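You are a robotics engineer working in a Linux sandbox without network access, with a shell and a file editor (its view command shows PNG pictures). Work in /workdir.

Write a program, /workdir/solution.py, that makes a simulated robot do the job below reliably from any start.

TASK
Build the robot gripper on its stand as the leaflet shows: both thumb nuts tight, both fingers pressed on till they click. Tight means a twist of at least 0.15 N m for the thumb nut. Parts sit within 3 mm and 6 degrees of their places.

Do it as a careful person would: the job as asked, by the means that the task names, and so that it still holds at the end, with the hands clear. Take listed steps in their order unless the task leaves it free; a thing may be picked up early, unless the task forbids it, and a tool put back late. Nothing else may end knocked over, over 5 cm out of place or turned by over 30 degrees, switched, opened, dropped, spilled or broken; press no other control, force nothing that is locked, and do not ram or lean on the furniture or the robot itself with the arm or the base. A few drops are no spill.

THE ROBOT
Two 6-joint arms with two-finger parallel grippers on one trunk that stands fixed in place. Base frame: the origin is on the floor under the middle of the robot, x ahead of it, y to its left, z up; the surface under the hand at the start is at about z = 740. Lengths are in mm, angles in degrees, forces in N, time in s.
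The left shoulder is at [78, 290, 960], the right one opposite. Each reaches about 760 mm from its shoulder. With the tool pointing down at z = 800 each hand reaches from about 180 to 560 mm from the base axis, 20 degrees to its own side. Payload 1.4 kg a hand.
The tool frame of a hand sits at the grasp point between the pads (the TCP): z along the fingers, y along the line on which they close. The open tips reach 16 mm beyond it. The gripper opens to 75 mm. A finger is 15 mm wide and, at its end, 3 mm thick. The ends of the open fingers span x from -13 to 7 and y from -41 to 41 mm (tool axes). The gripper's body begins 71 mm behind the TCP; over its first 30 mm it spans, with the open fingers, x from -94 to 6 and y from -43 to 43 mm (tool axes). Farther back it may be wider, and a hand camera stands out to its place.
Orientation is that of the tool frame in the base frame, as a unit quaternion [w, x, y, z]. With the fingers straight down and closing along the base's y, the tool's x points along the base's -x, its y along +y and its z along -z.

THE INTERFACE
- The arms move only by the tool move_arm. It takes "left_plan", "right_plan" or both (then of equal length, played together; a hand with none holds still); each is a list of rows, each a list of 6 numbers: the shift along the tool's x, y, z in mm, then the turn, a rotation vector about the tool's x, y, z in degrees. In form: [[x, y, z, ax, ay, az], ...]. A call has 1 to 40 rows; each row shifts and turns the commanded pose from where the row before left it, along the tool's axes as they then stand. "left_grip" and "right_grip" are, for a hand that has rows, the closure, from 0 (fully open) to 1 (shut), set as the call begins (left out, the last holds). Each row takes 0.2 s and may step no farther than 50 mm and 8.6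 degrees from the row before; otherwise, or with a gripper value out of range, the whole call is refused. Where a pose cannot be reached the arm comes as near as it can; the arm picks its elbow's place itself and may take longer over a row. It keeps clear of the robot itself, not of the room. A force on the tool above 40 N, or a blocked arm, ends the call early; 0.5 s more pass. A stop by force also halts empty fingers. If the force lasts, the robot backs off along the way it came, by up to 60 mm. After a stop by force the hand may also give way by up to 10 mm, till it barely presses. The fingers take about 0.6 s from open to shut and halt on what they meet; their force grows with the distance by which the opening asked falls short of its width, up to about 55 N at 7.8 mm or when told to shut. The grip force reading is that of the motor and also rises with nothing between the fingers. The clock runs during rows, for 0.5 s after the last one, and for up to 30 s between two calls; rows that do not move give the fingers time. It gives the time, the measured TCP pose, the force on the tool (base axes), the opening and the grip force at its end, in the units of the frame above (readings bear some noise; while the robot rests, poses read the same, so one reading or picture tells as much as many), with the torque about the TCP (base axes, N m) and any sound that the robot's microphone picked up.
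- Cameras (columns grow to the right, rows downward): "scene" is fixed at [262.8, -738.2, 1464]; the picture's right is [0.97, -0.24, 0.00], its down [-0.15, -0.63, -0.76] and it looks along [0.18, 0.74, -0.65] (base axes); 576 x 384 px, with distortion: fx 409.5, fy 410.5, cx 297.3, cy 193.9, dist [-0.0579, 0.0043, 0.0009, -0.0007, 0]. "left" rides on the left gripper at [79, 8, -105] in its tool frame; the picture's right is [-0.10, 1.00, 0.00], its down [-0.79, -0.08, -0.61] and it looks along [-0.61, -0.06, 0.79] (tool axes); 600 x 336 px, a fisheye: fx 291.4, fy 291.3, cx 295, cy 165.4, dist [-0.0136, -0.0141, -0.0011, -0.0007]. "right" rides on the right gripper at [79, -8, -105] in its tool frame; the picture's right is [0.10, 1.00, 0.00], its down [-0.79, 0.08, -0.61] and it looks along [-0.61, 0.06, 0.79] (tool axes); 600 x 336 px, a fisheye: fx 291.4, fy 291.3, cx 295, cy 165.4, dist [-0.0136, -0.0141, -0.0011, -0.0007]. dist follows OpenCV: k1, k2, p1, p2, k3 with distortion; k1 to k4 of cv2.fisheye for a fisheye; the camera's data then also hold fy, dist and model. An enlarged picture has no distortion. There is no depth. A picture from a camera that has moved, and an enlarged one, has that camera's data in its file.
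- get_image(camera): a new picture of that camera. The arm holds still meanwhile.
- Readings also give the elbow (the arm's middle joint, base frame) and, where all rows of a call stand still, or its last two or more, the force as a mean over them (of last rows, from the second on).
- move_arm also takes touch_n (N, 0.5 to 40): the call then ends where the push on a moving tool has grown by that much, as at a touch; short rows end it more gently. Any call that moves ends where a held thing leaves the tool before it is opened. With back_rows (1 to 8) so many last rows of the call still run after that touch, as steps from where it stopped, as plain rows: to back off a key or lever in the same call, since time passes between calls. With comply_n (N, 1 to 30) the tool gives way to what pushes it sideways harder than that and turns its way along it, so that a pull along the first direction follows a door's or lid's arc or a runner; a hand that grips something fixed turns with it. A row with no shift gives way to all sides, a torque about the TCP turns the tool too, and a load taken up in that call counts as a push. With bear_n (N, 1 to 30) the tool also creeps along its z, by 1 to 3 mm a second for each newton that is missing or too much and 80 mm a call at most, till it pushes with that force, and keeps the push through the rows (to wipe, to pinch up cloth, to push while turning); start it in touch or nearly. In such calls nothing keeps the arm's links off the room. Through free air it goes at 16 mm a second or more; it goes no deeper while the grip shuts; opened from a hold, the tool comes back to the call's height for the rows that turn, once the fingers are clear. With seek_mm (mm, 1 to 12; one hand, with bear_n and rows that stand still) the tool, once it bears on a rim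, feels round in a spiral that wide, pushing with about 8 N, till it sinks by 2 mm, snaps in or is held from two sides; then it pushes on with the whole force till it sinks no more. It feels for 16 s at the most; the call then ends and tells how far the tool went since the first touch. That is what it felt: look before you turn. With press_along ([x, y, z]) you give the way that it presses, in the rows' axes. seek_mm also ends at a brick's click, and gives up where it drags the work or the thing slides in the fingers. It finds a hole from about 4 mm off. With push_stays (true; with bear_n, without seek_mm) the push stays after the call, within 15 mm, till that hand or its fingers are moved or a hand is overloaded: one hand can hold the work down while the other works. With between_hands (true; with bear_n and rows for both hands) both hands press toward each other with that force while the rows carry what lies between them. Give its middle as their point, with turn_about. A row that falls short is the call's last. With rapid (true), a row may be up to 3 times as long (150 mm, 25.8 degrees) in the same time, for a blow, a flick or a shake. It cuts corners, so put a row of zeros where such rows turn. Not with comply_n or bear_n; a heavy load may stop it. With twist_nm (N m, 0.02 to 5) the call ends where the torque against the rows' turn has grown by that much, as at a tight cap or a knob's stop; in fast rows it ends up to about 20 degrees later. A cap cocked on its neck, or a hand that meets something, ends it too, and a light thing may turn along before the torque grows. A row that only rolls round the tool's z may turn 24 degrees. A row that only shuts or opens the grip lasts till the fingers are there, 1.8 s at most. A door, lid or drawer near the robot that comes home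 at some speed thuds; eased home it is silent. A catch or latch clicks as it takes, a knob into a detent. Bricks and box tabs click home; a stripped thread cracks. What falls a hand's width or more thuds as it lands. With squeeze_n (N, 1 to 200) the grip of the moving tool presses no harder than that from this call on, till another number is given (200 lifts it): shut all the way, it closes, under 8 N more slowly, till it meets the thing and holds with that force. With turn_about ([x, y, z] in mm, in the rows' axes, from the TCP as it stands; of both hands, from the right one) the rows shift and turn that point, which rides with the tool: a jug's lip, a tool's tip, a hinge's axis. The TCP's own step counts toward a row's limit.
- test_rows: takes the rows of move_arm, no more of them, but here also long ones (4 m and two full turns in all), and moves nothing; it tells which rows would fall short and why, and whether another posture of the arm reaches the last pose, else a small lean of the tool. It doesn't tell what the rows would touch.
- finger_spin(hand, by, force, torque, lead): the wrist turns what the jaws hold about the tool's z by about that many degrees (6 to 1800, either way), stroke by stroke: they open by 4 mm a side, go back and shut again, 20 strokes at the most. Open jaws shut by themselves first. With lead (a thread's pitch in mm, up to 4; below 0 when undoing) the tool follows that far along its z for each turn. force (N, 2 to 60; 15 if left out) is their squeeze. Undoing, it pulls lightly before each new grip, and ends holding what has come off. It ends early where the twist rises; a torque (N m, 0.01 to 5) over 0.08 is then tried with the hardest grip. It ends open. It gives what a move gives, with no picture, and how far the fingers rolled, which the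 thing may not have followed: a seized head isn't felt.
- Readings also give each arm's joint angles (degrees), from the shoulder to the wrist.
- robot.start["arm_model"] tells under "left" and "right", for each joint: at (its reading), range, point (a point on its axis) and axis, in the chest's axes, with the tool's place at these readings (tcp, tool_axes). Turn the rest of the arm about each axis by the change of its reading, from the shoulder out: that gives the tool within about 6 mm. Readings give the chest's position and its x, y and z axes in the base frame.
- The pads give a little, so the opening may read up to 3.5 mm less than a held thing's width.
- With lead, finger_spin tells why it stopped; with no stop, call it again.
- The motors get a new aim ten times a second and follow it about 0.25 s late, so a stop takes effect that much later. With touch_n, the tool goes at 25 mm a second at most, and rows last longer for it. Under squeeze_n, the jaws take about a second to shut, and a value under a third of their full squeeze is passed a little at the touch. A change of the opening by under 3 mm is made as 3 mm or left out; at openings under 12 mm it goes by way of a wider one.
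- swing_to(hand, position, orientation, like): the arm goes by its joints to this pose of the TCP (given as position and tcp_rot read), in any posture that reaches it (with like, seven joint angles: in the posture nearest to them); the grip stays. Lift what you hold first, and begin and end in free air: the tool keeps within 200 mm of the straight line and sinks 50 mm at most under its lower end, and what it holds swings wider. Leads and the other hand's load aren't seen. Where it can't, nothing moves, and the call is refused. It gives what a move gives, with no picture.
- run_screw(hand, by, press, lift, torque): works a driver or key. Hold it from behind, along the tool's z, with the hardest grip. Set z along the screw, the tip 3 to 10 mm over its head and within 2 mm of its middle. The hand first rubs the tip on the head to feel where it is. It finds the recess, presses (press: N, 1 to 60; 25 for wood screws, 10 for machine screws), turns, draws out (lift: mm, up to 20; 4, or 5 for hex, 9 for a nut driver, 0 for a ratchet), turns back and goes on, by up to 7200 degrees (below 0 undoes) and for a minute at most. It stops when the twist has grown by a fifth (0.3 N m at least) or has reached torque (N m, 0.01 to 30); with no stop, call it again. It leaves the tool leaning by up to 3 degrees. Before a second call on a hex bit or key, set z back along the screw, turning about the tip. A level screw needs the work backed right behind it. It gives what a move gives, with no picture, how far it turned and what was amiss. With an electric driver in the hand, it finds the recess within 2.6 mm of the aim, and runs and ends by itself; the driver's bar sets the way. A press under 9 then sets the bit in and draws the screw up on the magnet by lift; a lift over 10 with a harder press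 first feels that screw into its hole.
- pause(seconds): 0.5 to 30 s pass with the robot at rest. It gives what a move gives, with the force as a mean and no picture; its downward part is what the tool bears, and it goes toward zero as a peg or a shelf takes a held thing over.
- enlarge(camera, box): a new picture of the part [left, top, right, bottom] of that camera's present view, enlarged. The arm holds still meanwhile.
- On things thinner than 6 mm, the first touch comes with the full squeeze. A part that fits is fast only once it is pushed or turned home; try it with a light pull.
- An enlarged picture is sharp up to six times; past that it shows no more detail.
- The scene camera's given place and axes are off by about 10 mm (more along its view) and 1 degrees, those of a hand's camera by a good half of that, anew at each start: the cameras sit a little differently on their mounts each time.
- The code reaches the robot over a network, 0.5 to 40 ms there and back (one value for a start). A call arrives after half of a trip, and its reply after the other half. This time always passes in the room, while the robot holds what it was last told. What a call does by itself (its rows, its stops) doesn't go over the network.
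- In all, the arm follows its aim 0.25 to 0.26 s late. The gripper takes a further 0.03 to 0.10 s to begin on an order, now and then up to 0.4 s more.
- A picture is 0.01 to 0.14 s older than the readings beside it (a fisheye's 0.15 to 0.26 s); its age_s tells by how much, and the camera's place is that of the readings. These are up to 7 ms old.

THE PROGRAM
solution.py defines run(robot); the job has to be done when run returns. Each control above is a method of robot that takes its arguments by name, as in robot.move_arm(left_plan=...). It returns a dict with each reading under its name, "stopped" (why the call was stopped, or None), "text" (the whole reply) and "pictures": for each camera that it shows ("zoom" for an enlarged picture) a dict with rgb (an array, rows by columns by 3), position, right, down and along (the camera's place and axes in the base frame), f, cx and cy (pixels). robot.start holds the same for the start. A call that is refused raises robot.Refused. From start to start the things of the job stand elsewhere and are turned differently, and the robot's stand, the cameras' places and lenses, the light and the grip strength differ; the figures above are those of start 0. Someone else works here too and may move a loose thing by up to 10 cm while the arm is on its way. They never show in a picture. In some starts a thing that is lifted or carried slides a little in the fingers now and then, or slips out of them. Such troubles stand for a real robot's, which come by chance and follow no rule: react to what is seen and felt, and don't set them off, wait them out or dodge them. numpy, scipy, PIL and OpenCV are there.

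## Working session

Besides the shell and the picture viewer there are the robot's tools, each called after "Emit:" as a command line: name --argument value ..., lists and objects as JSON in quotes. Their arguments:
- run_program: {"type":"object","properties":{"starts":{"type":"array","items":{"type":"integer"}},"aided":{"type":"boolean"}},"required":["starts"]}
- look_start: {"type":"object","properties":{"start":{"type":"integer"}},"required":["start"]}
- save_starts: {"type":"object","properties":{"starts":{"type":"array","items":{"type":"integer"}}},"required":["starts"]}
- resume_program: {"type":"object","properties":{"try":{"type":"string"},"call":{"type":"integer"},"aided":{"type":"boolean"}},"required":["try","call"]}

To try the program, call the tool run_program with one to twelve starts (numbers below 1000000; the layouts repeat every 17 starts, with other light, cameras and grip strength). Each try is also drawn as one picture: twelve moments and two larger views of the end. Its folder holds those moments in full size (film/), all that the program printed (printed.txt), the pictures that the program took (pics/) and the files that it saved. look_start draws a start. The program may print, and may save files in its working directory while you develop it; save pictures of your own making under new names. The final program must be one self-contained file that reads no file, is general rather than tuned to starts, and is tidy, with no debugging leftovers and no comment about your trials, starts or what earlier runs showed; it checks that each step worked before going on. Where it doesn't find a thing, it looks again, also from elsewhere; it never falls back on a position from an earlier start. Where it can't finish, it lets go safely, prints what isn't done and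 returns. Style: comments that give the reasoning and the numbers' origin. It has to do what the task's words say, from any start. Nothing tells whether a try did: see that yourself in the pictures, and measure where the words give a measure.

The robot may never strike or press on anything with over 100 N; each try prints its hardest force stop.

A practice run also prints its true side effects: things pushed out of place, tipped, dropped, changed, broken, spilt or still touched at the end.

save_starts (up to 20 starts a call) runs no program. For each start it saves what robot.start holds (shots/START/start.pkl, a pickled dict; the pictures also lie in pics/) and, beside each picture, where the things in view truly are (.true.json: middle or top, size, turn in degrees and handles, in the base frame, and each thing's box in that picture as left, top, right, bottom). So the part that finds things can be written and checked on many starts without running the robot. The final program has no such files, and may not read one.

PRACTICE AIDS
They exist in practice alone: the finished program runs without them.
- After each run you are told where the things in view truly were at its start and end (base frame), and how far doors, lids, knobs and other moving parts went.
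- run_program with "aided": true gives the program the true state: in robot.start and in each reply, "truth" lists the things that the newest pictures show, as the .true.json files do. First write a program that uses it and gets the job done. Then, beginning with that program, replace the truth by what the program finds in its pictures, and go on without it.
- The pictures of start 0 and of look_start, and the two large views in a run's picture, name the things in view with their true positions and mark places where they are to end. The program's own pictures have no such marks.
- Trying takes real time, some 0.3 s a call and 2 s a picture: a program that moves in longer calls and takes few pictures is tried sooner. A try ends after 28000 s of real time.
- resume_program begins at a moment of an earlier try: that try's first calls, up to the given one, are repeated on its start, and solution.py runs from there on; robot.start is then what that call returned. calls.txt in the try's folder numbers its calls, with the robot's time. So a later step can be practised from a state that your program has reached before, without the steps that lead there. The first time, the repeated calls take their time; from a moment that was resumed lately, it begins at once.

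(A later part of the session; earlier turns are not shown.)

```bash
cd /workdir; cat src/i_grasp.py
```

```text
from h_find import *


# ----------------------------------------------------------------------------------------------
# Choosing grips: which arm takes a part how, and whether it has to set it down on the way.
# ----------------------------------------------------------------------------------------------

STANDOFF = 55.0  # the hand stops this far short of a part, to look at it
REGRASP = 7.0  # what setting a part down and taking it anew costs, on the scale of the grips' costs
# Turns of a hand out of true that the closing jaws make good: one jaw raised, more lean, another heading.
SKEWS = np.array(list(product((0, -8, 8, -16, 16), (0, -3.3, 3.3), (0, -10, 10, -20, 20, -28, 28))), float)
LOOSE = RACK, FINGER, PAD, MAST, CAMERA  # these have play in their seats, and give way to a light touch
STACKED = MOTOR, SHELL, DECK, COVER  # these lie flat, but the later steps push them about by some 0.6 mm
CAPS = PAD, CAMERA  # these slip over the tip of a tall part, which a push would rock


class Stuck(Halt):
    """There is no way on from here that the planner knows."""


class Holds:
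    """Ways to hold a part: for each the tool's pose in the part's frame, the width and a cost."""

    def __init__(self, found, taken=False):
        self.found = found
        self.tools, self.widths, self.costs = (np.array(v, float) for v in zip(*found))
        self.corners = np.array([hand_corners(w + 10) for w in self.widths])
        self.taken = np.arange(len(found)) >= len(found) - taken  # the last one may be the grip that a hand has now


def own_depth(model, T, width):
    """How far a hand at T, in a part's frame, keeps off that part; its body has to keep 4 mm more."""
    inside = apply(inv(T), model.skin())
    return min(hand_depth(inside, width).min(), BODY_BULK.depth(inside).min() - 4)


@lru_cache(maxsize=None)
def holds_of(kind):
    found = []
    for axis, width, point, cost in kind.grips:
        for y in (axis, -axis):
            for angle in range(0, 360, 10):
                z = turn(angle * y) @ np.roll(axis, 1)
                R = np.c_[np.cross(y, z), y, z]
                T = pose(R, point - R @ PINCH)
                found.append((T, width, cost))
                # Where the part lies too low for that, the jaws take less of it and keep 2.5 mm off the table.
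                for rest in kind.rests:
                    rise = 2.5 - apply(rest @ T, hand_corners(width))[:, 2].min()
                    if 0.7 < rise < 9 and abs(rest[2, :3] @ y) < 0.1 and rest[2, :3] @ z < -0.5:
                        found.append((shift(*rise * rest[2, :3]) @ T, width, cost + 0.2 * rise))
    # The jaws have to close on the right place even if the hand comes 2 mm too far.
    return Holds([(T, width, cost) for T, width, cost in found if own_depth(kind.model, T @ shift(0, 0, 2), width) > -0.6])


def skewed(tools, skews):
    """Rows of tool poses, each row turned about the jaws' tips by one of the skews."""
    tips = tools @ np.r_[PINCH, 1]
    facing = spin(2, np.degrees(np.arctan2(-tools[..., 0, 1], tools[..., 1, 1])))
    roll, pitch, yaw = (spin(k, skews[:, k, None]) for k in range(3))
    R = facing @ yaw @ roll @ pitch @ np.swapaxes(facing, -1, -2) @ tools[..., :3, :3]
    return poses(R, tips[..., :3] - R @ PINCH)


class Site:
    """A pose at which an arm is to take or leave a part, with a cost for each hold. The costs come
    from the reach alone at first; check() adds what the surroundings allow."""

    def __init__(self, room, arm, thing, holds, W, extra=0.0, step=None, skews=SKEWS[:1]):
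        self.room, self.arm, self.thing, self.holds, self.step = room, arm, thing, holds, step
        self.parts, self.checked = np.tile(W @ thing.kind.turns, (len(skews), 1, 1)), {}
        skews = np.repeat(skews, len(thing.kind.turns), 0)
        self.skewed = np.hypot(skews[:, 0], skews[:, 2])
        self.tools = self.parts[:, None] @ holds.tools
        if skews.any():
            self.tools = skewed(self.tools, skews)
        floor = (holds.corners @ self.tools[..., 2, :3, None])[..., 0].min(-1) + self.tools[..., 2, 3] - room.table
        rise = np.clip(2.2 - floor, 0, 3.0 * skews.any())
        self.tools[..., 2, 3] += rise
        floor += rise
        usable = (self.tools[..., 2, 2] < -0.15) & (floor > np.where(holds.taken, -10, 1.8))
        tools = self.tools[usable]
        raised, backed = shift(0, 0, step.clear + 8 if step else 30) @ tools, tools @ shift(0, 0, -STANDOFF)
        q = [arm.chain.joints(T) for T in ([tools, raised] if step else [tools, raised, backed])]
        margin = np.min([arm.margin(angles) for angles in q], 0)
        margin += 2.5 * np.broadcast_to(holds.taken, usable.shape)[usable]
        leaning = np.degrees(np.arccos(np.clip(-tools[:, 2, 2], -1, 1)))
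        # The camera sees best from 20 to 60 degrees above a part; from straight above the jaws hide its foot.
        view = np.degrees(np.arcsin(unit(tools[:, :3, :3] @ (arm.mount()[:3, 3] - PINCH))[:, 2]))
        cost = (leaning / 45) ** 2 + (np.maximum(16 - margin, 0) / 7) ** 2 + np.maximum(4 - floor[usable], 0) / 2
        cost += np.maximum(np.abs(view - 40) - 22, 0) / (7 if step else 25) + np.maximum(5 - view, 0) / 4
        if step:
            # A nearly stretched arm makes poor small moves.
            cost += (np.maximum(arm.chain.crank + 32 - q[0][:, 2], 0) / 7) ** 2
            cost += (np.maximum(view - 60, 0) / 8) ** 2 * (thing.kind in CAPS)
        self.table = np.full(usable.shape, np.inf)
        self.table[usable] = np.where(margin > 4, cost, np.inf)
        # The wider a part is, the likelier friction keeps it askew in the jaws.
        self.table += (self.skewed[:, None] / 8) ** 1.5 * np.maximum(holds.widths / 18, 1) + rise + extra
        self.costs = self.table.min(0)

    def check(self, h):
        """Settle the cost of a hold, and the best of the part's equal turns for it."""
        room, width, best = self.room, self.holds.widths[h], (np.inf, None, None)
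        least = 0.3 if self.holds.taken[h] else 2.0
        for s in np.argsort(self.table[:, h]):
            if self.table[s, h] >= best[0]:
                break
            T = self.tools[s, h]
            if self.step:
                way = [shift(0, 0, up) @ T for up in np.arange(self.step.drop(self.holds.tools[h], width), self.step.clear + 8, 15)]
            else:
                way = [T, T @ shift(0, 0, -0.4 * STANDOFF), T @ shift(0, 0, -STANDOFF), shift(0, 0, 15) @ T]
            shut = min([room.hand_gap(W, width, [self.thing], floor=False) for W in way[:None if self.step else 1]], default=0.0)
            for spare, dearer in ((12, 0), (7, 0.7)) if self.step else ((22, 0), (11, 1.0)):
                opening, gap = min(width + spare + self.skewed[s] / 2, OPEN), shut
                if self.skewed[s]:
                    gap = min(gap, own_depth(self.thing.model, inv(self.parts[s]) @ T, opening))
                for W in way:
                    if gap >= least:
                        gap = min(gap, room.hand_gap(W, opening, [self.thing], floor=False))
                cost = self.table[s, h] + dearer + (max(7 - gap, 0) / 3) ** 2
                if gap >= least and cost < best[0] and room.link_gap(self.arm, self.arm.chain.joints(T)) > 8:
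                    best = min(best, (cost + self.blind(s, T), s, opening), key=lambda b: b[0])
        self.costs[h], self.checked[h] = best[0], best[1:]

    def blind(self, s, T):
        """The cost of what other things hide of the part from the hand's camera."""
        skin, up = self.thing.model.skin(), shift(0, 0, self.step.rim + 3 if self.step else 0)
        marks = apply(up @ self.parts[s], skin[::len(skin) // 24])
        eyes = [(up @ T @ shift(0, 0, -back) @ self.arm.mount())[:3, 3] for back in ((0,) if self.step else (0, STANDOFF))]
        return 12 * np.mean([self.room.hidden(eye, marks, [self.thing]).mean() ** 2 for eye in eyes])

    def choice(self, h):
        """The part's pose, the tool's pose and the opening for a checked hold."""
        s, opening = self.checked[h]
        return self.parts[s], self.tools[s, h], opening


class Planner(Finder):
    def __init__(self, robot):
        super().__init__(robot)
        self.placed = {}  # the part that each finished step has put in
        self.shunned = []  # grips that have failed in this step: (arm, tool's pose in the part, whether at the seat)
        self.fresh_grip = False  # whether the grip that a hand has now is yet to fail

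    def free_spots(self, thing):
        """The roomiest place in each of five strips of the table, from right to left."""
        spots = []
        for middle in (-280, -130, 0, 130, 280):
            grid = np.array([(x, middle + y, self.table + 8) for x in range(240, 481, 20) for y in range(-60, 61, 20)])
            room = np.min([bulk_of(t.model).depth(apply(inv(t.pose), grid)) - (50 if t is self.stand else 0)
                           for t in self.standing([thing])]
                          + [wall.depth(grid) - 40 for wall in self.walls] + [self.inland(grid) + 20], 0)
            score = np.minimum(room, thing.model.radius + 60) - 0.1 * norm(grid[:, :2] - [340, middle])
            if room[score.argmax()] > 0.3 * thing.model.radius + 15:
                spots.append(grid[score.argmax()] - [0, 0, 8])
        return spots

    def stopovers(self, thing):
        """Poses in which a part could be set down, with what each costs beyond a plain regrasp."""
        kind, found = thing.kind, []
        for spot in self.free_spots(thing):
            for k, rest in enumerate(kind.rests):
                upright = abs(rest[2, 2]) > 0.99
                for angle in range(0, (kind.period or 1) if upright else 360, 30):
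                    W = pose(rot_z(angle)) @ rest
                    W = shift(*spot) @ shift(*-apply(W, kind.model.middle)[:2]) @ W
                    if self.inland(apply(W, kind.model.corners)).min() > 0 and self.part_gap(kind.model, W, [thing], floor=False) > 15:
                        cost = (k > (kind is FINGER)) + 2.0 * (kind is BOARD) + max(300 - spot[0], 0) / 40
                        found.append((W, cost))
        return found

    def plan(self, thing, step=None):
        """The next leg of the cheapest way to bring a part to its seat, or with no step to a free spot:
        (hold, site), where it is to be taken or, if it is in hand, left. Holds like the shunned ones cost more."""
        holds, holder = holds_of(thing.kind), self.holder(thing)
        if holder:
            holds = Holds(holds.found + [(inv(holder.held[1]), holder.span, 0.0)], taken=True)
        own = np.array([np.where(holds.taken, np.inf, holds.costs)] * 2)

        def site(arm, W, at=None, **more):
            failed = [(thing.kind.turns @ T)[:, None, :3, :3] for one, T, seated in self.shunned if one is arm and seated == bool(at)]
            alike = sum(np.linalg.norm(holds.tools[:, :3, :3] - R, axis=(2, 3)).min(0) < 0.4 for R in failed)
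            extra = (REGRASP + 2 if at else 2.5) * alike * ~(holds.taken & self.fresh_grip)
            return Site(self, arm, thing, holds, W, extra, at, **more)

        starts = None if holder else [site(arm, thing.pose) for arm in self.arms]
        cost, sites = np.inf, [[], []]
        if step:
            sites = [[site(arm, step.seat(self), step)] for arm in self.arms]
            cost, path = self.cheapest(holder, starts, sites, np.zeros(1), own)
        if cost > REGRASP + 4:
            stops = self.stopovers(thing)
            sites = [known + [Site(self, arm, thing, holds, *s) for s in stops] for arm, known in zip(self.arms, sites)]
            final = np.r_[0, np.full(len(stops), np.inf)] if step else np.zeros(len(stops))
            cost, path = self.cheapest(holder, starts, sites, final, own)
            if cost > 2 * REGRASP + 12 and not holder and (thing.kind.period or lean(thing.pose) > 20):
                starts = [site(arm, thing.pose, skews=SKEWS) for arm in self.arms]
                cost, path = self.cheapest(holder, starts, sites, final, own)
        if cost == np.inf:
            raise Stuck("no grip brings the %s to its place" % thing.kind.name)
        LOG('plan', thing, cost, [(s.arm.side[0], 'seat' if s.step else s.choice(h)[0][:2, 3].round(), int(holds.widths[h]), round(180 - lean(s.choice(h)[1])), s.costs[h]) + (('skew', s.skewed[s.checked[h][0]]) if s.skewed[s.checked[h][0]] else ()) for h, s in path])  # dev
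        S.path = path  # dev
        return path[0]

    def cheapest(self, holder, starts, sites, final, own):
        """Shortest path over sites and holds. sites lists the same poses for each arm, and final is 0
        for those where the path may end. The sites on the best path are checked until it stands."""
        between = np.array([[site.costs for site in row] for row in sites]).reshape(2, len(final), own.shape[1])
        for _ in range(3000 if len(final) else 0):
            # With n regrasps left: the cost to come for a part left at each site, and for one in hand.
            onward, ahead = [final], [(between + final[:, None]).min(1)]
            for _ in range(3 if final.max() > 0 else 0):
                onward.append(np.minimum(final, (between + (own + ahead[-1])[:, None]).min((0, 2)) + REGRASP))
                ahead.append((between + onward[-1][:, None]).min(1))
            if holder:
                total = np.full(own.shape, np.inf)
                total[self.arms.index(holder), -1] = ahead[-1][self.arms.index(holder), -1]
            else:
                total = np.array([site.costs for site in starts]) + own + ahead[-1]
            if total.min() == np.inf:
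                break
            a, h = np.unravel_index(total.argmin(), total.shape)
            path = [] if holder else [(a, None, h)]
            for n in reversed(range(len(onward))):
                m = (between[a, :, h] + onward[n]).argmin()
                path.append((a, m, h))
                if final[m] == 0:
                    break
                a, h = np.unravel_index((between[:, m] + own + ahead[n - 1]).argmin(), own.shape)
                path.append((a, m, h))
            legs = [(h, starts[a] if m is None else sites[a][m]) for a, m, h in path]
            if all(h in site.checked for h, site in legs):
                return total.min(), legs
            for (a, m, h), (_, site) in zip(path, legs):
                if h not in site.checked:
                    site.check(h)
                    if m is not None:
                        between[a, m, h] = site.costs[h]
        return np.inf, None

    def easiest_grip(self, thing, W, holds):
        """The best of some holds on a part at W: (cost, hold, site)."""
        best = np.inf, None, None
        for arm in self.arms:
            site = Site(self, arm, thing, holds, W)
            for h in np.argsort(site.costs + holds.costs):
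                if site.costs[h] + holds.costs[h] >= best[0]:
                    break
                site.check(h)
                best = min(best, (site.costs[h] + holds.costs[h], h, site), key=lambda b: b[0])
        return best

    def walled_in(self):
        """Loose parts by the stand that the growing gripper would shut off before their turn."""
        found, things, placed = [], self.things, self.placed
        self.things, self.placed = [t for t in things if t.built or not t.kind], dict(placed)
        for step in (s for s in STEPS if s not in placed):
            near = [t for t in things if t.kind is step.kind and not t.built and norm(t.middle() - self.stand.middle()) < 170]
            found += [t for t in near if t not in found and self.easiest_grip(t, t.pose, holds_of(t.kind))[0] > 6]
            self.placed[step] = Thing(step.kind, step.seat(self))
            self.things.append(self.placed[step])
        self.things, self.placed = things, placed
        return found


# ----------------------------------------------------------------------------------------------
# The leaflet's steps.
# ----------------------------------------------------------------------------------------------

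class Step:
    """Put a part at a place in the stand's frame, or in the frame of the part from an earlier step.

    rim: the height over the seat at which the part meets its guide; play: how far off it may be there.
    clear: the height from which it is lowered straight. flush: it is as wide as what it sits on."""

    def __init__(self, kind, place, rim, play, clear=0.0, flush=False, on=None, thread=0.0):
        self.kind, self.place, self.rim, self.play, self.flush, self.on = kind, place, rim, play, flush, on
        self.clear, self.thread, self.click = max(clear, rim + 10), thread, kind is FINGER
        self.socket = np.array([0, -10.15 * self.click, 0])  # where the part is best pushed

    def seat(self, room):
        return (room.placed[self.on].pose if self.on else room.stand.pose) @ self.place

    def nominal(self, room):
        """The seat, if all that lies under it were exactly in its place."""
        return (self.on.nominal(room) if self.on else room.stand.pose) @ self.place

    def drop(self, hold, width):
        """The part is let go 2 mm under this height, to slide home by itself: a cap, and a flush part
        in jaws that reach below it. 0 for a part that is pushed home."""
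        if self.flush:
            return max(0.0, 2.0 - apply(hold, hand_corners(width))[:, 2].min())
        return 4.0 if self.kind in CAPS else 0.0

    def past(self, drop):
        """Under this height a part is surely in its guide."""
        return max(drop + 1.5, self.rim - (3 if self.kind in CAPS else 4))


HALF = pose(rot_z(180))
MOTOR_STEP = Step(MOTOR, shift(0, 0, 37.6), 10, 0.5, clear=25)
DECK_STEP = Step(DECK, shift(0, 0, 79.9), 35.4, 1.2, flush=True)
RACK_STEPS = [Step(RACK, T @ shift(-16, -17.5, 6), 10.6, 0.6, clear=32, on=DECK_STEP) for T in (np.eye(4), HALF)]
FINGER_STEPS = [Step(FINGER, shift(-5.5, 9.55, 21.5), 12.5, 1.0, on=step) for step in RACK_STEPS]
PAD_STEPS = [Step(PAD, shift(0, 8.46, 43.6), 22.4, 0.7, on=step) for step in FINGER_STEPS]
MAST_STEP = Step(MAST, shift(0, -58, 30.2), 14, 0.7)
STEPS = [MOTOR_STEP,
         Step(CAPACITOR, shift(32, 0, 37.6), 7.8, 0.5, clear=45),
         Step(BOARD, shift(-32, 0, 37.6), 10.7, 0.5, clear=45),
         Step(SHELL, shift(0, 0, 33.9), 3.7, 1.3, clear=92),
         DECK_STEP,
         Step(PINION, shift(0, 0, 48.3), 9.7, 1.0, on=MOTOR_STEP),
         *RACK_STEPS,
         Step(COVER, shift(0, 0, 96.5), 23.4, 1.0, flush=True),
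         *[Step(NUT, shift(x, 0, 108.3), 7, 1.0, thread=6.0) for x in STUDS],
         *FINGER_STEPS,
         *PAD_STEPS,
         MAST_STEP,
         Step(CAMERA, shift(0, 0, 51), 9, 1.0, on=MAST_STEP)]
```

```bash
cd /workdir; cat src/d_shapes.py; cat dev/exps.py; cat dev/devrun.py
```

```text
from c_chain import *
from functools import lru_cache


# ----------------------------------------------------------------------------------------------
# The kit. All sizes are in mm and were measured by fitting these shapes to enlarged pictures.
# A part's frame has its origin in the middle of its underside, as it sits in the finished gripper.
# The stand's frame: x to the robot's right, y away from the robot, z up.
# ----------------------------------------------------------------------------------------------

STUDS = (-61.0, 61.0)
FEET = 2.0  # the stand's plate, and with it its frame, lies this high over the table

STAND = Model(
    [block(74.8, 44.8, (0, 5.8), "navy"), Rod(0, 0, 25.5, 5.8, 27, "steel"),
     block(71.9, 27.9, (27, 33.9), "steel"), block(68.4, 24.45, (33.9, 36.1), "steel"),
     block(68.4, 24.45, (36.1, 37.6), "steel", taper=1.6),
     Rod(0, 0, 19, 37.6, 47.6, "steel"), Rod(32, 0, 10.85, 37.6, 45.4, "black"),
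     block((-36.17, -27.83), 20.4, (37.6, 48.3), "black"),
     block(11.55, (-69.55, -46.45), (30.2, 44.2), "steel"), block(11.55, (-69.55, -25), (26.45, 30.2), "steel")]
    + [Rod(x, y, 4.7, 5.8, 9.1, "steel") for x in (-64, 64) for y in (-35, 35)]
    + [rod for x in STUDS for rod in (Rod(x, 0, 2.91, 37.6, 102.7, "steel"), Rod(x, 0, 2.91, 102.7, 113.9, "bright"),
                                      Rod(x, 0, 2.91, 113.9, 115.3, "bright", top=1.95))],
    [Rod(0, 0, 15.5, 37.6, 47.6), Rod(32, 0, 8.5, 37.6, 45.4), block((-33.55, -30.45), 17.6, (37.6, 48.3)),
     block(7.8, (-65.8, -50.2), (30.2, 44.2))])

# The wooden holder of board and mast, with the board's slot at its origin; the cover's wooden rest.
HOLDER = Model([block((-20.4, 70.5), 26.2, (0, 5), "wood"), block(6.8, 24.3, (5, 17.6), "wood"),
                block((37.9, 64.1), 13.1, (5, 17.6), "wood")])
REST = Model([block(55, 25, (0, 4), "wood", drawn=False)]
             + [block(x, 25, (4, 18), "wood", drawn=False) for x in ((-55, -45), (45, 55))])

# The leaflet: an A3 card that leans back by 30 degrees over a foot. Its origin is at its lower edge.
EASEL = Hull([(x, y, z) for x in (-210, 210) for y, z in ((0, 0), (0, 3), (148, 260), (185, 0))])


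class Kind:
    """A kind of part.

    period: it looks and fits the same after this turn about its z axis (0: it is round).
    grips: (axis on which the jaws close, width, point between their tips, how poor a hold it is).
    rests: the ways it can lie on the table, as rotations.
    key: the tint by which it stands out in a picture; "grey" ones do so only by their edges.
    """

    def __init__(self, name, count, key, model, period, grips, rests, pattern=None):
        self.name, self.count, self.key, self.model, self.period, self.grips = name, count, key, model, period, grips
        self.mass = 0.02
        self.squeeze = 35  # N: holds the heaviest part at any lean, and is far from crushing any
        self.members = [(self, model, np.eye(4))]  # what is found when this shape is
        self.pattern = pattern or period or 360.0  # the turn after which its picture repeats
        self.turns = np.array([pose(rot_z(a)) for a in np.arange(0, 360, period or 15.0)])
        self.rests = [pose(R, (0, 0, -(model.skin() @ R.T)[:, 2].min())) for R in rests]


X, Y, Z = np.eye(3)
UP, OVER = np.eye(3), rot_x(180)

MOTOR = Kind("motor", 1, "black", Model(
    [Rod(0, 0, 15, 0, 30.6, "steel"), Rod(0, 0, 15, 30.6, 42.3, "black"), Rod(0, 0, 3, 42.3, 56.8, "steel"),
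     Rod(0, 0, 3, 56.8, 58, "steel", top=2)]),
    0, [(Y, 30, (0, 0, 31), 0), (Y, 30, (0, 0, 23), 1)], [UP, rot_y(90)])

CAPACITOR = Kind("capacitor", 1, "blue", Model([Rod(0, 0, 8, 0, 29.6, "blue"), Rod(0, 0, 6.5, 29, 29.7, "bright")]),
                 0, [(Y, 16, (0, 0, 21), 0), (Y, 16, (0, 0, 25), 2)], [UP, rot_y(90), OVER])

BOARD = Kind("driver board", 1, "green", Model([block(1.05, 17, (0, 36), "green"), block(3.95, 9, (15.6, 30.4), "black")]),
             180, [(X, 8, (0, 0, 25), 0), (X, 8, (0, 0, 30), 1), (Y, 34, (0, 0, 27), 1)], [rot_y(90), rot_y(90) @ rot_y(10)])

SHELL = Kind("shell", 1, "grey", Model([block(72, 28, (0, 46), "cream")], [block(69, 25, (-1, 47))]),
             180, [(Y, 56, (0, 0, 34), 0), (Y, 56, (-20, 0, 36), 2), (Y, 56, (20, 0, 36), 2), (Z, 46, (0, 16, 23), 3),
                   (X, 3, (70.5, 0, 36), 4), (X, 3, (-70.5, 0, 36), 4)],
             [UP, rot_x(90)])

DECK = Kind("deck", 1, "grey", Model(
    [block(72, 28, (0, 6), "slate"), block(72, (24.7, 28), (6, 16.6), "slate"), block(72, (-28, -24.7), (6, 16.6), "slate"),
     block((24, 72), 10.9, (6, 16.6), "slate"), block((-72, -24), 10.9, (6, 16.6), "slate")],
    [Rod(x, 0, 3.55, 0, 16.6) for x in STUDS] + [Rod(0, 0, 4.9, 0, 6)]),
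    180, [(Y, 56, (0, 0, 11.5), 0), (Z, 16.6, (0, 22, 8.3), 3), (Z, 16.6, (0, -22, 8.3), 3)],
    [UP, OVER, rot_x(90)])

PINION = Kind("pinion", 1, "brass", Model(
    [Rod(0, 0, 11.1, 0, 9, "brass"), Rod(0, 0, 7, 9, 20, "brass")]
    + [Hull(apply(pose(rot_z(a)), [(r, s * w, z) for r, w in ((10.8, 1.27), (13.75, 0.6)) for s in (-1, 1) for z in (0, 9)]),
            "brass") for a in range(0, 360, 18)], [Rod(0, 0, 3.33, 0, 20)]),
    0, [(Y, 14, (0, 0, 19.5), 0), (Y, 14, (0, 0, 21.5), 2)], [UP, OVER, rot_y(90), rot_y(110)], pattern=18.0)

RACK = Kind("rack", 2, "grey", Model(
    [block(41, (-6.25, 3.8), (0, 10), "steel"), block((-13.5, 2.5), (-4.5, 3.3), (10, 22), "steel"),
     block((-11.4, 0.4), (-4.5, 3.3), (22, 32.8), "steel"), block((-11.4, 0.4), (-4.5, 3.3), (32.8, 34), "steel", taper=1.2)]
    + [Hull([(x + s * w, y, z) for y, w in ((3.5, 1.5), (6.4, 0.5)) for s in (-1, 1) for z in (0, 10)], "steel")
       for x in -35 + 3.92 * np.arange(20)]),
    360, [(Y, 8, (-5.5, -0.6, 21), 0), (X, 16, (-5.5, -0.6, 20.5), 0.5), (Y, 8, (-5.5, -0.6, 28), 1), (Z, 10, (12, -1, 5), 3)],
    [UP, rot_x(90), rot_x(-95)])

COVER = Kind("cover", 1, "grey", Model(
    [block(72, 28, (0, 5.8), "steel")],
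    [Rod(x, 0, 3.6, 0, 5.8) for x in STUDS] + [Rod(0, 0, 8.4, 0, 5.8), block((1, 51), (13.2, 23.6), (0, 5.8)),
                                               block((-51, -1), (-23.6, -13.2), (0, 5.8))]),
    180, [(Y, 56, (0, 0, 4), 0), (Z, 5.8, (-14, 20, 2.9), 3), (Z, 5.8, (14, -20, 2.9), 3)],
    [UP, OVER])

NUT = Kind("thumb nut", 2, "brass", Model([Rod(0, 0, 7, 0, 7, "brass"), Rod(0, 0, 10.9, 7, 18, "brass")], [Rod(0, 0, 3.28, 0, 18)]),
           0, [(Y, 22, (0, 0, 12), 0)], [UP, OVER, rot_y(90), rot_y(60)])

FINGER = Kind("finger", 2, "orange", Model(
    [block(8.93, 17.85, (0, 17.3), "orange"), block(4.46, (0.47, 16.45), (17.3, 64.5), "orange"),
     block(4.46, (0.47, 16.45), (64.5, 66), "orange", taper=1.45)],
    [block(6.3, (-14.5, -5.8), (0, 13))]),
    360, [(Y, 16, (0, 8.5, 34), 0), (Y, 16, (0, 8.5, 50), 1), (Y, 36, (0, 0, 11), 1), (X, 9, (0, 8.5, 50), 1),
          (X, 9, (0, 8.5, 32), 1), (X, 18, (0, 0, 11), 0), (Z, 66, (0, 8.5, 33), 3), (Y, 16, (0, 8.5, 60), 3)],
    [rot_y(95.3), rot_y(-95.3), UP, rot_x(-91.7), rot_x(111)])

SLEEVE = np.vstack([block(7.8, 11.35, (0, 22.8)).corners, block(8.4, 9.9, (2.5, 21)).corners])  # with its ribs
PAD = Kind("finger pad", 2, "black", Model(
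    [Hull(SLEEVE, "black", smooth=True), pebble(7.95, 11.35, (22.6, 25.7), 1.1, "black")], [block(5.1, 8.6, (0, 22.8))]),
    180, [(X, 16, (0, 0, 16), 0), (Y, 23, (0, 0, 16), 0.5), (X, 16, (0, 0, 13), 1), (Y, 23, (0, 0, 13), 1.5)],
    [UP, OVER, rot_y(90), rot_x(90)])

MAST = Kind("mast", 1, "grey", Model([block(7, 7, (0, 58.5), "steel"), block(7, 7, (58.5, 60), "steel", taper=1.5)]),
            90, [(Y, 14, (0, 0, 48), 0), (Y, 14, (0, 0, 54), 1), (Y, 14, (0, 0, 36), 1)], [UP, rot_y(90)])

CAMERA = Kind("camera", 1, "black", Model(
    [block(21, 11.9, (0, 8.9), "black"), block(20.75, 11.5, (8.9, 23.6), "black")]
    + [Rod(x, 0, 6.05, 23.6, 25.6, "bright") for x in (-12, 12)],
    [block(7.6, 7.6, (0, 8.9))] + [Rod(x, 0, 4.35, 25.4, 25.6) for x in (-12, 12)]),
    180, [(Y, 24, (0, 0, 14), 0), (X, 42, (0, 0, 14), 0), (Y, 24, (0, 0, 11.5), 1), (X, 42, (0, 0, 11.5), 1)],
    [UP, OVER, rot_x(90), rot_y(90)])

# Masses in kg, from the arm's sag under the heavier parts; the others weigh too little to matter.
MOTOR.mass, SHELL.mass, DECK.mass, COVER.mass = 0.12, 0.06, 0.18, 0.11
# A pad is hollow rubber: 35 N narrow it by 0.8 mm, which is most of its play on the finger.
PAD.squeeze = 9

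KINDS = [MOTOR, CAPACITOR, BOARD, SHELL, DECK, PINION, RACK, COVER, NUT, FINGER, PAD, MAST, CAMERA]

# Board, mast and cover are laid out on wooden fixtures, and are looked for together with these.
HELD_UP = [(BOARD, BOARD.model, shift(0, 0, 5.7)), (MAST, MAST.model, shift(51, 0, 5.7))]
FULL_HOLDER = Kind("holder", 0, "wood", Model(HOLDER.pieces + [
    Hull(apply(T, piece.corners), piece.tint) for _, model, T in HELD_UP for piece in model.pieces]), 360, [], [UP])
FULL_HOLDER.members = HELD_UP + [(None, HOLDER, np.eye(4))]
FULL_REST = Kind("rest", 0, "grey", COVER.model, 180, [], [])
FULL_REST.rests, FULL_REST.members = [shift(0, 0, 18)], [(COVER, COVER.model, np.eye(4)), (None, REST, shift(0, 0, -18))]

HOLDER_SET, REST_SET = {HOLDER, BOARD.model, MAST.model}, {REST, COVER.model}

# How the kit is laid out: the fingers lie on a side and all else stands upright.
LAID_OUT = [(kind, kind.rests[:2 if kind is FINGER else 1]) for kind in KINDS + [FULL_HOLDER, FULL_REST]
            if kind not in (BOARD, MAST, COVER)]
ANY_WAY = ([(kind, kind.rests) for kind in KINDS + [FULL_HOLDER, FULL_REST]]
           + [(BOARD, [shift(0, 0, 5.7)]), (MAST, [shift(0, 0, 5.7)])])


# ----------------------------------------------------------------------------------------------
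# The robot's hand, in the tool frame, measured in the same way from the other hand's camera.
# ----------------------------------------------------------------------------------------------

OPEN = 75.0
PINCH = np.array([0.5, 0.0, 9.0])  # the middle of the jaws' last 14 mm, where they hold a small part

# Sections through a jaw: z, the x of its slanted back edge, its inner face at front and back, its
# outer face. The last three count from the tips' inner faces.
JAW_SECTIONS = [(16, -5.45, 0, -0.3, 2.8), (-10.7, -30, 1.88, 0.94, 7.5), (-47, -60.9, 4.43, 2.69, 22.8),
                (-53, -94, 4.8, 2.5, 23), (-60, -94, 4.8, 2.5, 23)]


def jaw_pieces(width, sides=(-1, 1)):
    rings = [[(6.5, front, z), (back, rear, z), (6.5, outer, z), (back, outer, z)]
             for z, back, front, rear, outer in JAW_SECTIONS]
    return [Hull([(x, s * (width / 2 + y), z) for x, y, z in a + b], "jaw", drawn=k < 2)
            for s in sides for k, (a, b) in enumerate(zip(rings, rings[1:]))]


ONE_JAW = Model(jaw_pieces(0, sides=(1,)))
PALM = Model([block((-88, 2), 45, (-76, -54), drawn=False), block((-90, -15), 29, (-200, -76), drawn=False)])
CAMERA_BOOM = Model([block((70, 104), 25, (-131, -96)), block((-15, 70), 12, (-118, -102))])


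@lru_cache(maxsize=64)
def hand_model(width):
    """The hand as a picture shows it, at an opening in mm."""
    return Model(jaw_pieces(width) + PALM.pieces)
from wrap import *
from l_main import *
def wiggle(arm,kind):
    a=arm.aim.copy(); band=arm.band(arm.read); rows=[]
    if kind=='roll':
        for amp in (8,-7,6,-5,4,-3,2):
            rows+=[a+np.eye(6)[5]*amp*s for s in (1,1)]
    if kind=='circle':
        mid=a.copy(); mid[3:5]=arm.at_rest()[3:5]
        for t in np.arange(0,2.01,1/6):
            r=band[3:5]+0.6
            q=mid.copy(); q[3:5]+=r*[np.cos(2*np.pi*t),np.sin(2*np.pi*t)]; rows.append(q)
        a=mid
    if kind=='peck':
        up=arm.at_rest(); up[1]=arm.read[1]-(band[1]+0.35)*np.sign(a[1]-arm.read[1])
        for k in range(4): rows+=[up,up,a,a]
    arm.send(np.vstack(rows+[a,a]))
def pad(c,cfg):
    rng=np.random.default_rng(cfg.get('seed',0))
    def insert(self,arm,cameras,step,drop,tries):
        thing=arm.held[0]; arm.wait(2,squeeze_n=cfg.get('squeeze',35))
        for trial in range(cfg['trials']):
            aside=np.r_[rng.uniform(-1,1,2)*cfg.get('scatter',0.6),0]
            self.line_up(arm,cameras,step,aside)
            ok=self.dip(arm,step); out=[('dip',round(self.offset(thing,step)[1][2],1))]
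            for kind in rng.permutation(cfg['kinds']):
                if self.offset(thing,step)[1][2]<19.6: break
                wiggle(arm,kind); out.append((kind,round(self.offset(thing,step)[1][2],1)))
            self.observe(cameras,thing,step); seat,miss=self.offset(thing,step)
            LOG('TRIAL',aside[:2],out,delta_of(inv(seat@shift(0,0,miss[2]))@self.where(thing)),miss[2],self.slide(step.on,self.placed[step.on]))
            self.lift(arm,step.rim+5-miss[2])
            if self.offset(thing,step)[1][2]<23.5: self.lift(arm,4)
        raise Over
    Builder.insert=insert
    try: c.bring(PAD,next(s for s in PAD_STEPS if s not in c.done))
    except Over: pass
from wrap import *
from l_main import *
import json
def snap(c):
    c.table=c.stand.pose[2,3]-FEET
    for t in c.things[1:]:
        rests=[shift(0,0,18)] if t.kind is COVER else [shift(0,0,5.7)] if t.kind in (BOARD,MAST) else t.kind.rests if t.kind else [np.eye(4)]
        r=max(rests,key=lambda r:r[2,:3]@t.pose[2,:3]); W=pose(rot_z(heading(t.pose@inv(r))))@r
        t.pose=shift(*(t.middle()-apply(W,t.model.middle))[:2],c.table)@W
def setup(robot):
    cfg=json.load(open('/workdir/dev/cfg.json'))
    r=Counted(robot)
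    if cfg.get('resume'):
        S.n,c=ck.load(cfg['resume'],r)
        c.__class__=Builder
        for k,v in dict(placed={},shunned=[],last_seen=None,fresh_grip=False,fallen=set(),front=-230.).items(): c.__dict__.setdefault(k,v)
        c.__dict__.setdefault('done',list(c.placed))
        for t in c.things: t.likely=max(t.likely,SURE)
        if 'found' in cfg['resume']: snap(c)
        for a in c.arms: a.__dict__.setdefault('snapped',False); a.__dict__.setdefault('fixed',False); a.__dict__.setdefault('span',0); a.__dict__.setdefault('kick',np.tile([0.12,0,0,-0.1,-0.05,0],(2,1)))
    else:
        c=Builder(r)
        for a in c.arms: a.find_aim()
        c.find_all(); checkpoint(c,'found')
    return c,cfg
def run(robot):
    c=None
    try:
        c,cfg=setup(robot)
        if cfg.get('exp'):
            import exps; return getattr(exps,cfg['exp'])(c,cfg)
        if not c.placed: c.set_aside(); checkpoint(c,'0')
        for k,step in enumerate(STEPS[:cfg['until']]):
            if step not in c.done:
                c.bring(step.kind,step)
                if step.thread: c.fasten(step)
                c.done.append(step)
                checkpoint(c,str(k+1))
        if cfg['until']>=17: c.final_check(); c.withdraw()
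    except Exception:
        LOG(traceback.format_exc())
        if c: checkpoint(c,'fail')
    print('done',len(c.done) if c else None)
```

```bash
cd /workdir; ls runs/045_start112 | head -40; ls start0 start0/pics; ls shots | head; ls shots/1 shots/1/pics 2>/dev/null
```

```text
calls.txt
ck_0.pkl
ck_1.pkl
ck_10.pkl
ck_11.pkl
ck_12.pkl
ck_13.pkl
ck_14.pkl
ck_15.pkl
ck_16.pkl
ck_17.pkl
ck_2.pkl
ck_3.pkl
ck_4.pkl
ck_5.pkl
ck_6.pkl
ck_7.pkl
ck_8.pkl
ck_9.pkl
ck_found.pkl
data.pkl
film
film.png
k
log.txt
pics
printed.txt
solution.py
start0:
pics

start0/pics:
000_left.json
000_left.png
000_right.json
000_right.png
000_scene.json
000_scene.png
0
1
10
11
12
13
14
15
16
2
shots/1:
pics
start.pkl

shots/1/pics:
000_left.json
000_left.png
000_left.true.json
000_right.json
000_right.png
000_right.true.json
000_scene.json
000_scene.png
000_scene.true.json
```

View /workdir/start0/pics/000_scene.png

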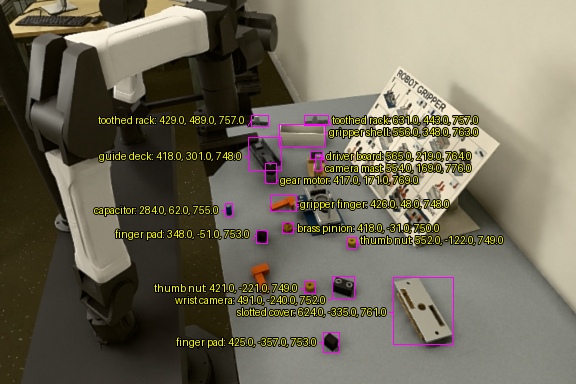

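```bash
cd /workdir; for s in 104 105 108 111 112; do echo == $s; grep -E 'FINAL|HALT|Trace' runs/045_start$s/log.txt | cut -c1-170 | tail -22; done; cat dev/tilt.py; cat dev/rs.sh dev/lg.sh
```

```text
== 104
 791 1107.7 HALT out of the left arm's reach
1004 1317.5 HALT the finger pad won't go in
1226 1556.8 FINAL -1.56 3.48 [ 0.48  0.1   0.55  0.54 -0.31  0.84] [-0.22 -0.29  0.02  0.02  0.    0.22]
1239 1573.2 FINAL -1.49 3.29 [ 0.56 -0.19  0.28 -1.35 -0.56 -0.94] [ 0. -0. -0.  0.  0.  0.]
1256 1595.9 FINAL -0.42 3.48 [ 0.49 -0.02  0.15 -0.14 -0.09 -0.44] [-0. -0.  0.  0.  0.  0.]
1267 1612.7 HALT the left hand missed the finger pad
1273 1619.5 FINAL 0.37 4.57 [ 0.72 -0.18  0.35  0.05 -0.54  2.77] [ 0. -0.  0.  0.  0.  0.]
1291 1644.6 FINAL 0.78 -1.03 [ 0.22  0.16  0.42 -0.11  0.31 -1.96] [ 0. -0.  0.  0.  0.  0.]
1296 1649.5 FINAL 0.43 3.83 [-0.3  -0.55  0.11 -1.46  0.48 -0.1 ] [-0.42  1.24 -0.05  0.07 -0.   -0.98]
1312 1677.5 FINAL 0.28 4.32 [-0.34  0.06  0.7   0.29  0.04  0.28] [-0.  0.  0.  0.  0.  0.]
1329 1698.8 FINAL 1.35 4.44 [-0.05 -0.44  0.25  2.94  0.59  0.1 ] [-0.  0.  0.  0.  0.  0.]
1344 1717.8 FINAL 1.13 3.95 [-0.17 -0.33  0.49  2.17 -0.3  -0.46] [-0.  0. -0.  0.  0.  0.]
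1359 1738.6 FINAL 0.41 4.40 [ 0.03 -0.68  0.64 -2.03 -0.1  -0.17] [-0.  0.  0.  0.  0.  0.]
1377 1765.9 FINAL 1.26 4.46 [-0.23 -0.43  0.39  3.27  0.61 -0.63] [0. 0. 0. 0. 0. 0.]
== 105
  98  174.8 HALT the motor is not where it was
 262  376.2 HALT the left arm met something on its way
 263  376.9 HALT the deck slipped from the jaws
 401  552.0 HALT the rack doesn't sit right
 460  616.3 HALT the rack slipped from the jaws
1164 1505.8 HALT the finger pad won't go in
1300 1657.2 FINAL 1.33 2.80 [-0.09 -0.38  0.52 -0.23 -0.46 -1.69] [-0.31  0.29  0.02  0.04 -0.    0.51]
1336 1689.7 FINAL 0.51 1.37 [-0.01  0.18  0.53  0.39 -0.18 -0.05] [ 0. -0.  0.  0.  0.  0.]
1341 1694.8 FINAL -0.26 4.94 [-0.27  0.32  0.5   0.3   0.24  0.04] [ 0.13 -0.89 -0.    0.   -0.   -0.  ]
1354 1710.8 FINAL -0.44 4.87 [ 6.16 -0.67  0.54  0.42  3.6   0.47] [ 0. -0.  0.  0.  0.  0.]
1367 1727.8 FINAL -0.17 4.81 [ 5.8  -0.52  0.51  0.25  2.99  0.46] [ 0.  0. -0.  0.  0.  0.]
1380 1745.0 FINAL -0.32 4.93 [0.13 0.87 0.39 1.89 0.53 0.5 ] [ 0. -0.  0.  0.  0.  0.]
1396 1768.5 FINAL -0.30 4.65 [-0.21  0.03  0.62 -0.16  0.19 -0.74] [-0. -0.  0.  0.  0.  0.]
1410 1790.5 FINAL -0.32 4.79 [-0.21  0.21  0.22  0.33  0.22 -0.17] [ 0.  0. -0.  0.  0.  0.]
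== 108
 411  499.2 HALT the rack doesn't sit right
 807 1122.6 HALT out of the right arm's reach
 955 1284.8 HALT the finger pad won't go in
1176 1524.2 HALT the camera is not where it was
1246 1627.3 FINAL 0.27 3.61 [ 0.26 -0.1   0.03 -0.18 -0.33  0.43] [ 0.55  1.26 -0.05 -0.02  0.   -0.21]
1257 1644.8 HALT the left hand missed the finger pad
1263 1651.8 FINAL 0.91 3.51 [ 0.49 -0.41  0.74  0.1  -0.11  1.02] [-0.  0.  0.  0.  0.  0.]
1299 1695.0 FINAL 1.16 3.72 [ 0.3  -0.36  0.24  0.03 -0.12 -0.76] [-0. -0. -0.  0.  0.  0.]
1311 1714.0 HALT the left hand missed the finger pad
1317 1720.5 FINAL 2.34 3.26 [ 0.97  0.52  0.23 -1.42 -0.31  1.94] [0. 0. 0. 0. 0. 0.]
1329 1739.5 HALT the left hand missed the finger pad
1335 1745.9 FINAL 3.37 1.75 [ 2.26  0.81 -0.56 -3.05  2.98  0.79] [-0.  0. -0.  0.  0.  0.]
1347 1764.2 HALT the left hand missed the finger pad
1353 1769.8 FINAL 3.22 3.29 [ 0.88 -0.09  0.47 -1.34  0.2   1.13] [-0.  0.  0.  0.  0.  0.]
1358 1775.0 FINAL -0.37 4.03 [-0.54 -0.19  0.23 -0.29  0.68  0.28] [-0.17  0.85 -0.02 -0.09 -0.01  1.21]
1373 1791.9 FINAL -0.32 4.10 [-0.41 -0.69  0.18 -2.11  1.06 -0.47] [0. 0. 0. 0. 0. 0.]
1386 1808.2 FINAL -0.33 4.11 [-0.13 -0.38  0.21 -2.    0.88  0.35] [ 0.  0. -0.  0.  0.  0.]
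1401 1825.6 FINAL -0.36 4.09 [-0.53 -0.56  0.2  -1.92  1.1  -0.9 ] [0. 0. 0. 0. 0. 0.]
1414 1842.8 FINAL -0.39 3.38 [-0.52 -0.27  0.04 -1.91  0.16  0.9 ] [ 0. -0.  0.  0.  0.  0.]
1428 1864.1 FINAL -0.25 4.47 [-0.47  0.46  0.48 -0.84 -0.1  -0.68] [0. 0. 0. 0. 0. 0.]
== 111
1030 1362.3 FINAL 2.53 -0.57 [0.12 0.19 0.46 0.46 0.09 0.65] [0.15 0.27 0.   0.   0.   0.59]
1058 1389.4 FINAL 0.71 2.96 [ 0.29  0.15  0.39  0.18  0.06 -0.23] [ 0. -0.  0.  0.  0.  0.]
1076 1413.3 FINAL 0.60 3.06 [ 0.43 -0.04  0.47 -0.73 -0.63  0.96] [-0.  0.  0.  0.  0.  0.]
1087 1430.7 HALT the left hand missed the finger pad
1093 1438.1 FINAL 2.10 3.17 [ 0.46 -0.23  0.22 -0.9  -0.02  1.44] [0. 0. 0. 0. 0. 0.]
1113 1462.3 FINAL 1.68 3.29 [ 0.74  0.14  0.47  0.1  -0.38 -0.44] [ 0.  0. -0.  0.  0.  0.]
1125 1482.3 HALT the left hand missed the finger pad
1131 1489.0 FINAL 2.38 3.75 [ 0.38 -0.3   0.41  0.45 -0.27  1.99] [0. 0. 0. 0. 0. 0.]
1136 1494.4 FINAL 1.34 3.41 [ 0.1   0.14  0.5   0.15 -0.18  0.52] [ 0.4  -0.41  0.03 -0.06  0.    1.1 ]
1150 1520.2 FINAL 1.30 3.94 [ 0.41  0.08  0.79  0.5   0.05 -0.1 ] [0. 0. 0. 0. 0. 0.]
1185 1557.7 FINAL 1.05 3.84 [ 0.17 -0.63  0.58 -0.6  -0.11 -0.38] [-0.  0.  0.  0.  0.  0.]
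1213 1585.8 FINAL 0.16 2.49 [ 0.35 -0.34  0.59 -0.35  0.12 -0.84] [-0.  0.  0.  0.  0.  0.]
1226 1602.5 FINAL 0.44 2.20 [ 0.31 -0.29  0.51 -0.44 -0.01 -0.5 ] [0. 0. 0. 0. 0. 0.]
== 112
 997 1291.2 HALT the finger pad won't go in
1163 1473.2 FINAL 0.22 0.52 [ 0.32  0.25  0.36  0.43  0.13 -0.09] [-0.04 -0.05  0.   -0.    0.   -0.06]
1168 1478.6 FINAL 0.04 4.09 [-0.14  0.32  0.01  1.79  0.58 -0.18] [ 0.51 -0.3   0.03 -0.    0.    0.07]
1184 1502.0 FINAL 0.12 4.02 [-0.37 -0.26  0.24  0.12  0.76 -0.18] [0. 0. 0. 0. 0. 0.]
1198 1522.9 FINAL 0.31 4.05 [-0.41 -0.23  0.43  2.14  0.6   1.01] [-0.  0.  0.  0.  0.  0.]
1213 1542.7 FINAL -0.09 3.87 [ 3.19 -0.26  0.27  0.18  2.24  0.29] [-0.  0.  0.  0.  0.  0.]
1227 1564.1 FINAL -0.17 3.80 [ 0.4  -0.34  0.24 -0.22  0.16 -0.38] [-0.  0.  0.  0.  0.  0.]
1241 1586.0 FINAL 0.00 4.12 [-0.17  0.14  0.19  2.04  0.67  1.  ] [0. 0. 0. 0. 0. 0.]
"""lean of the fingers and racks in the kept observe pictures"""
from kv import *
from l_main import *
for run in sorted(glob.glob('/workdir/runs/%s*'%sys.argv[1])):
    n,c=ck.load(run+'/ck_13.pkl'); stand=c.stand.pose; print('==',run,n); last=None; rows=[]
    n11=ck.load(run+'/ck_11.pkl')[0]
    marks={ck.load(f)[0]:os.path.basename(f) for f in glob.glob(run+'/ck_1?.pkl')}
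    out={0:[],1:[]}
    for f in sorted(glob.glob(run+'/k/*observe*')):
        k=int(os.path.basename(f)[:4])
        if k<n11: continue
        p,s=loadk(f)
        for m,T in s:
            if m is FINGER.model:
                W=inv(stand)@p.pose@T
                if W[2,3]<108.5 and W[2,3]>105:
                    side=int(W[0,3]>0); N=inv(FINGER_STEPS[side].nominal(c))@p.pose@T
                    e=(k,round(float(apply(N,[0,0,56])[1]),1),round(float(-turn_of(N[:3,:3])[0]),1))
                    if not out[side] or out[side][-1][1:]!=e[1:]: out[side].append(e)
    print(sorted(marks))
    for side in (0,1): print(side,' '.join('%d:%.1f/%.1f'%e for e in out[side]))
# usage: rs.sh run ckname until  -> sets cfg, prints the call number
cd /workdir; echo "{\"resume\":\"/workdir/runs/$1/ck_$2.pkl\",\"until\":$3}" > dev/cfg.json; grep "checkpoint $2 " runs/$1/log.txt
# lg.sh run [from] [to] [grep -v pattern]
f=$(ls -d /workdir/runs/$1*/ | head -1)log.txt
awk -v a=${2:-0} -v b=${3:-99999} '($1+0>=a && $1+0<=b) || $1+0==0' $f | grep -v -E "${4:-ZZZZ}" | sed -E 's/ +/ /g; s/\[ /[/g; s/-?0\. ( |\])/0\1/g; s/\. /  /g; s/ +/ /g; s/ \]/]/g; s/^ //' | cut -c1-230
```

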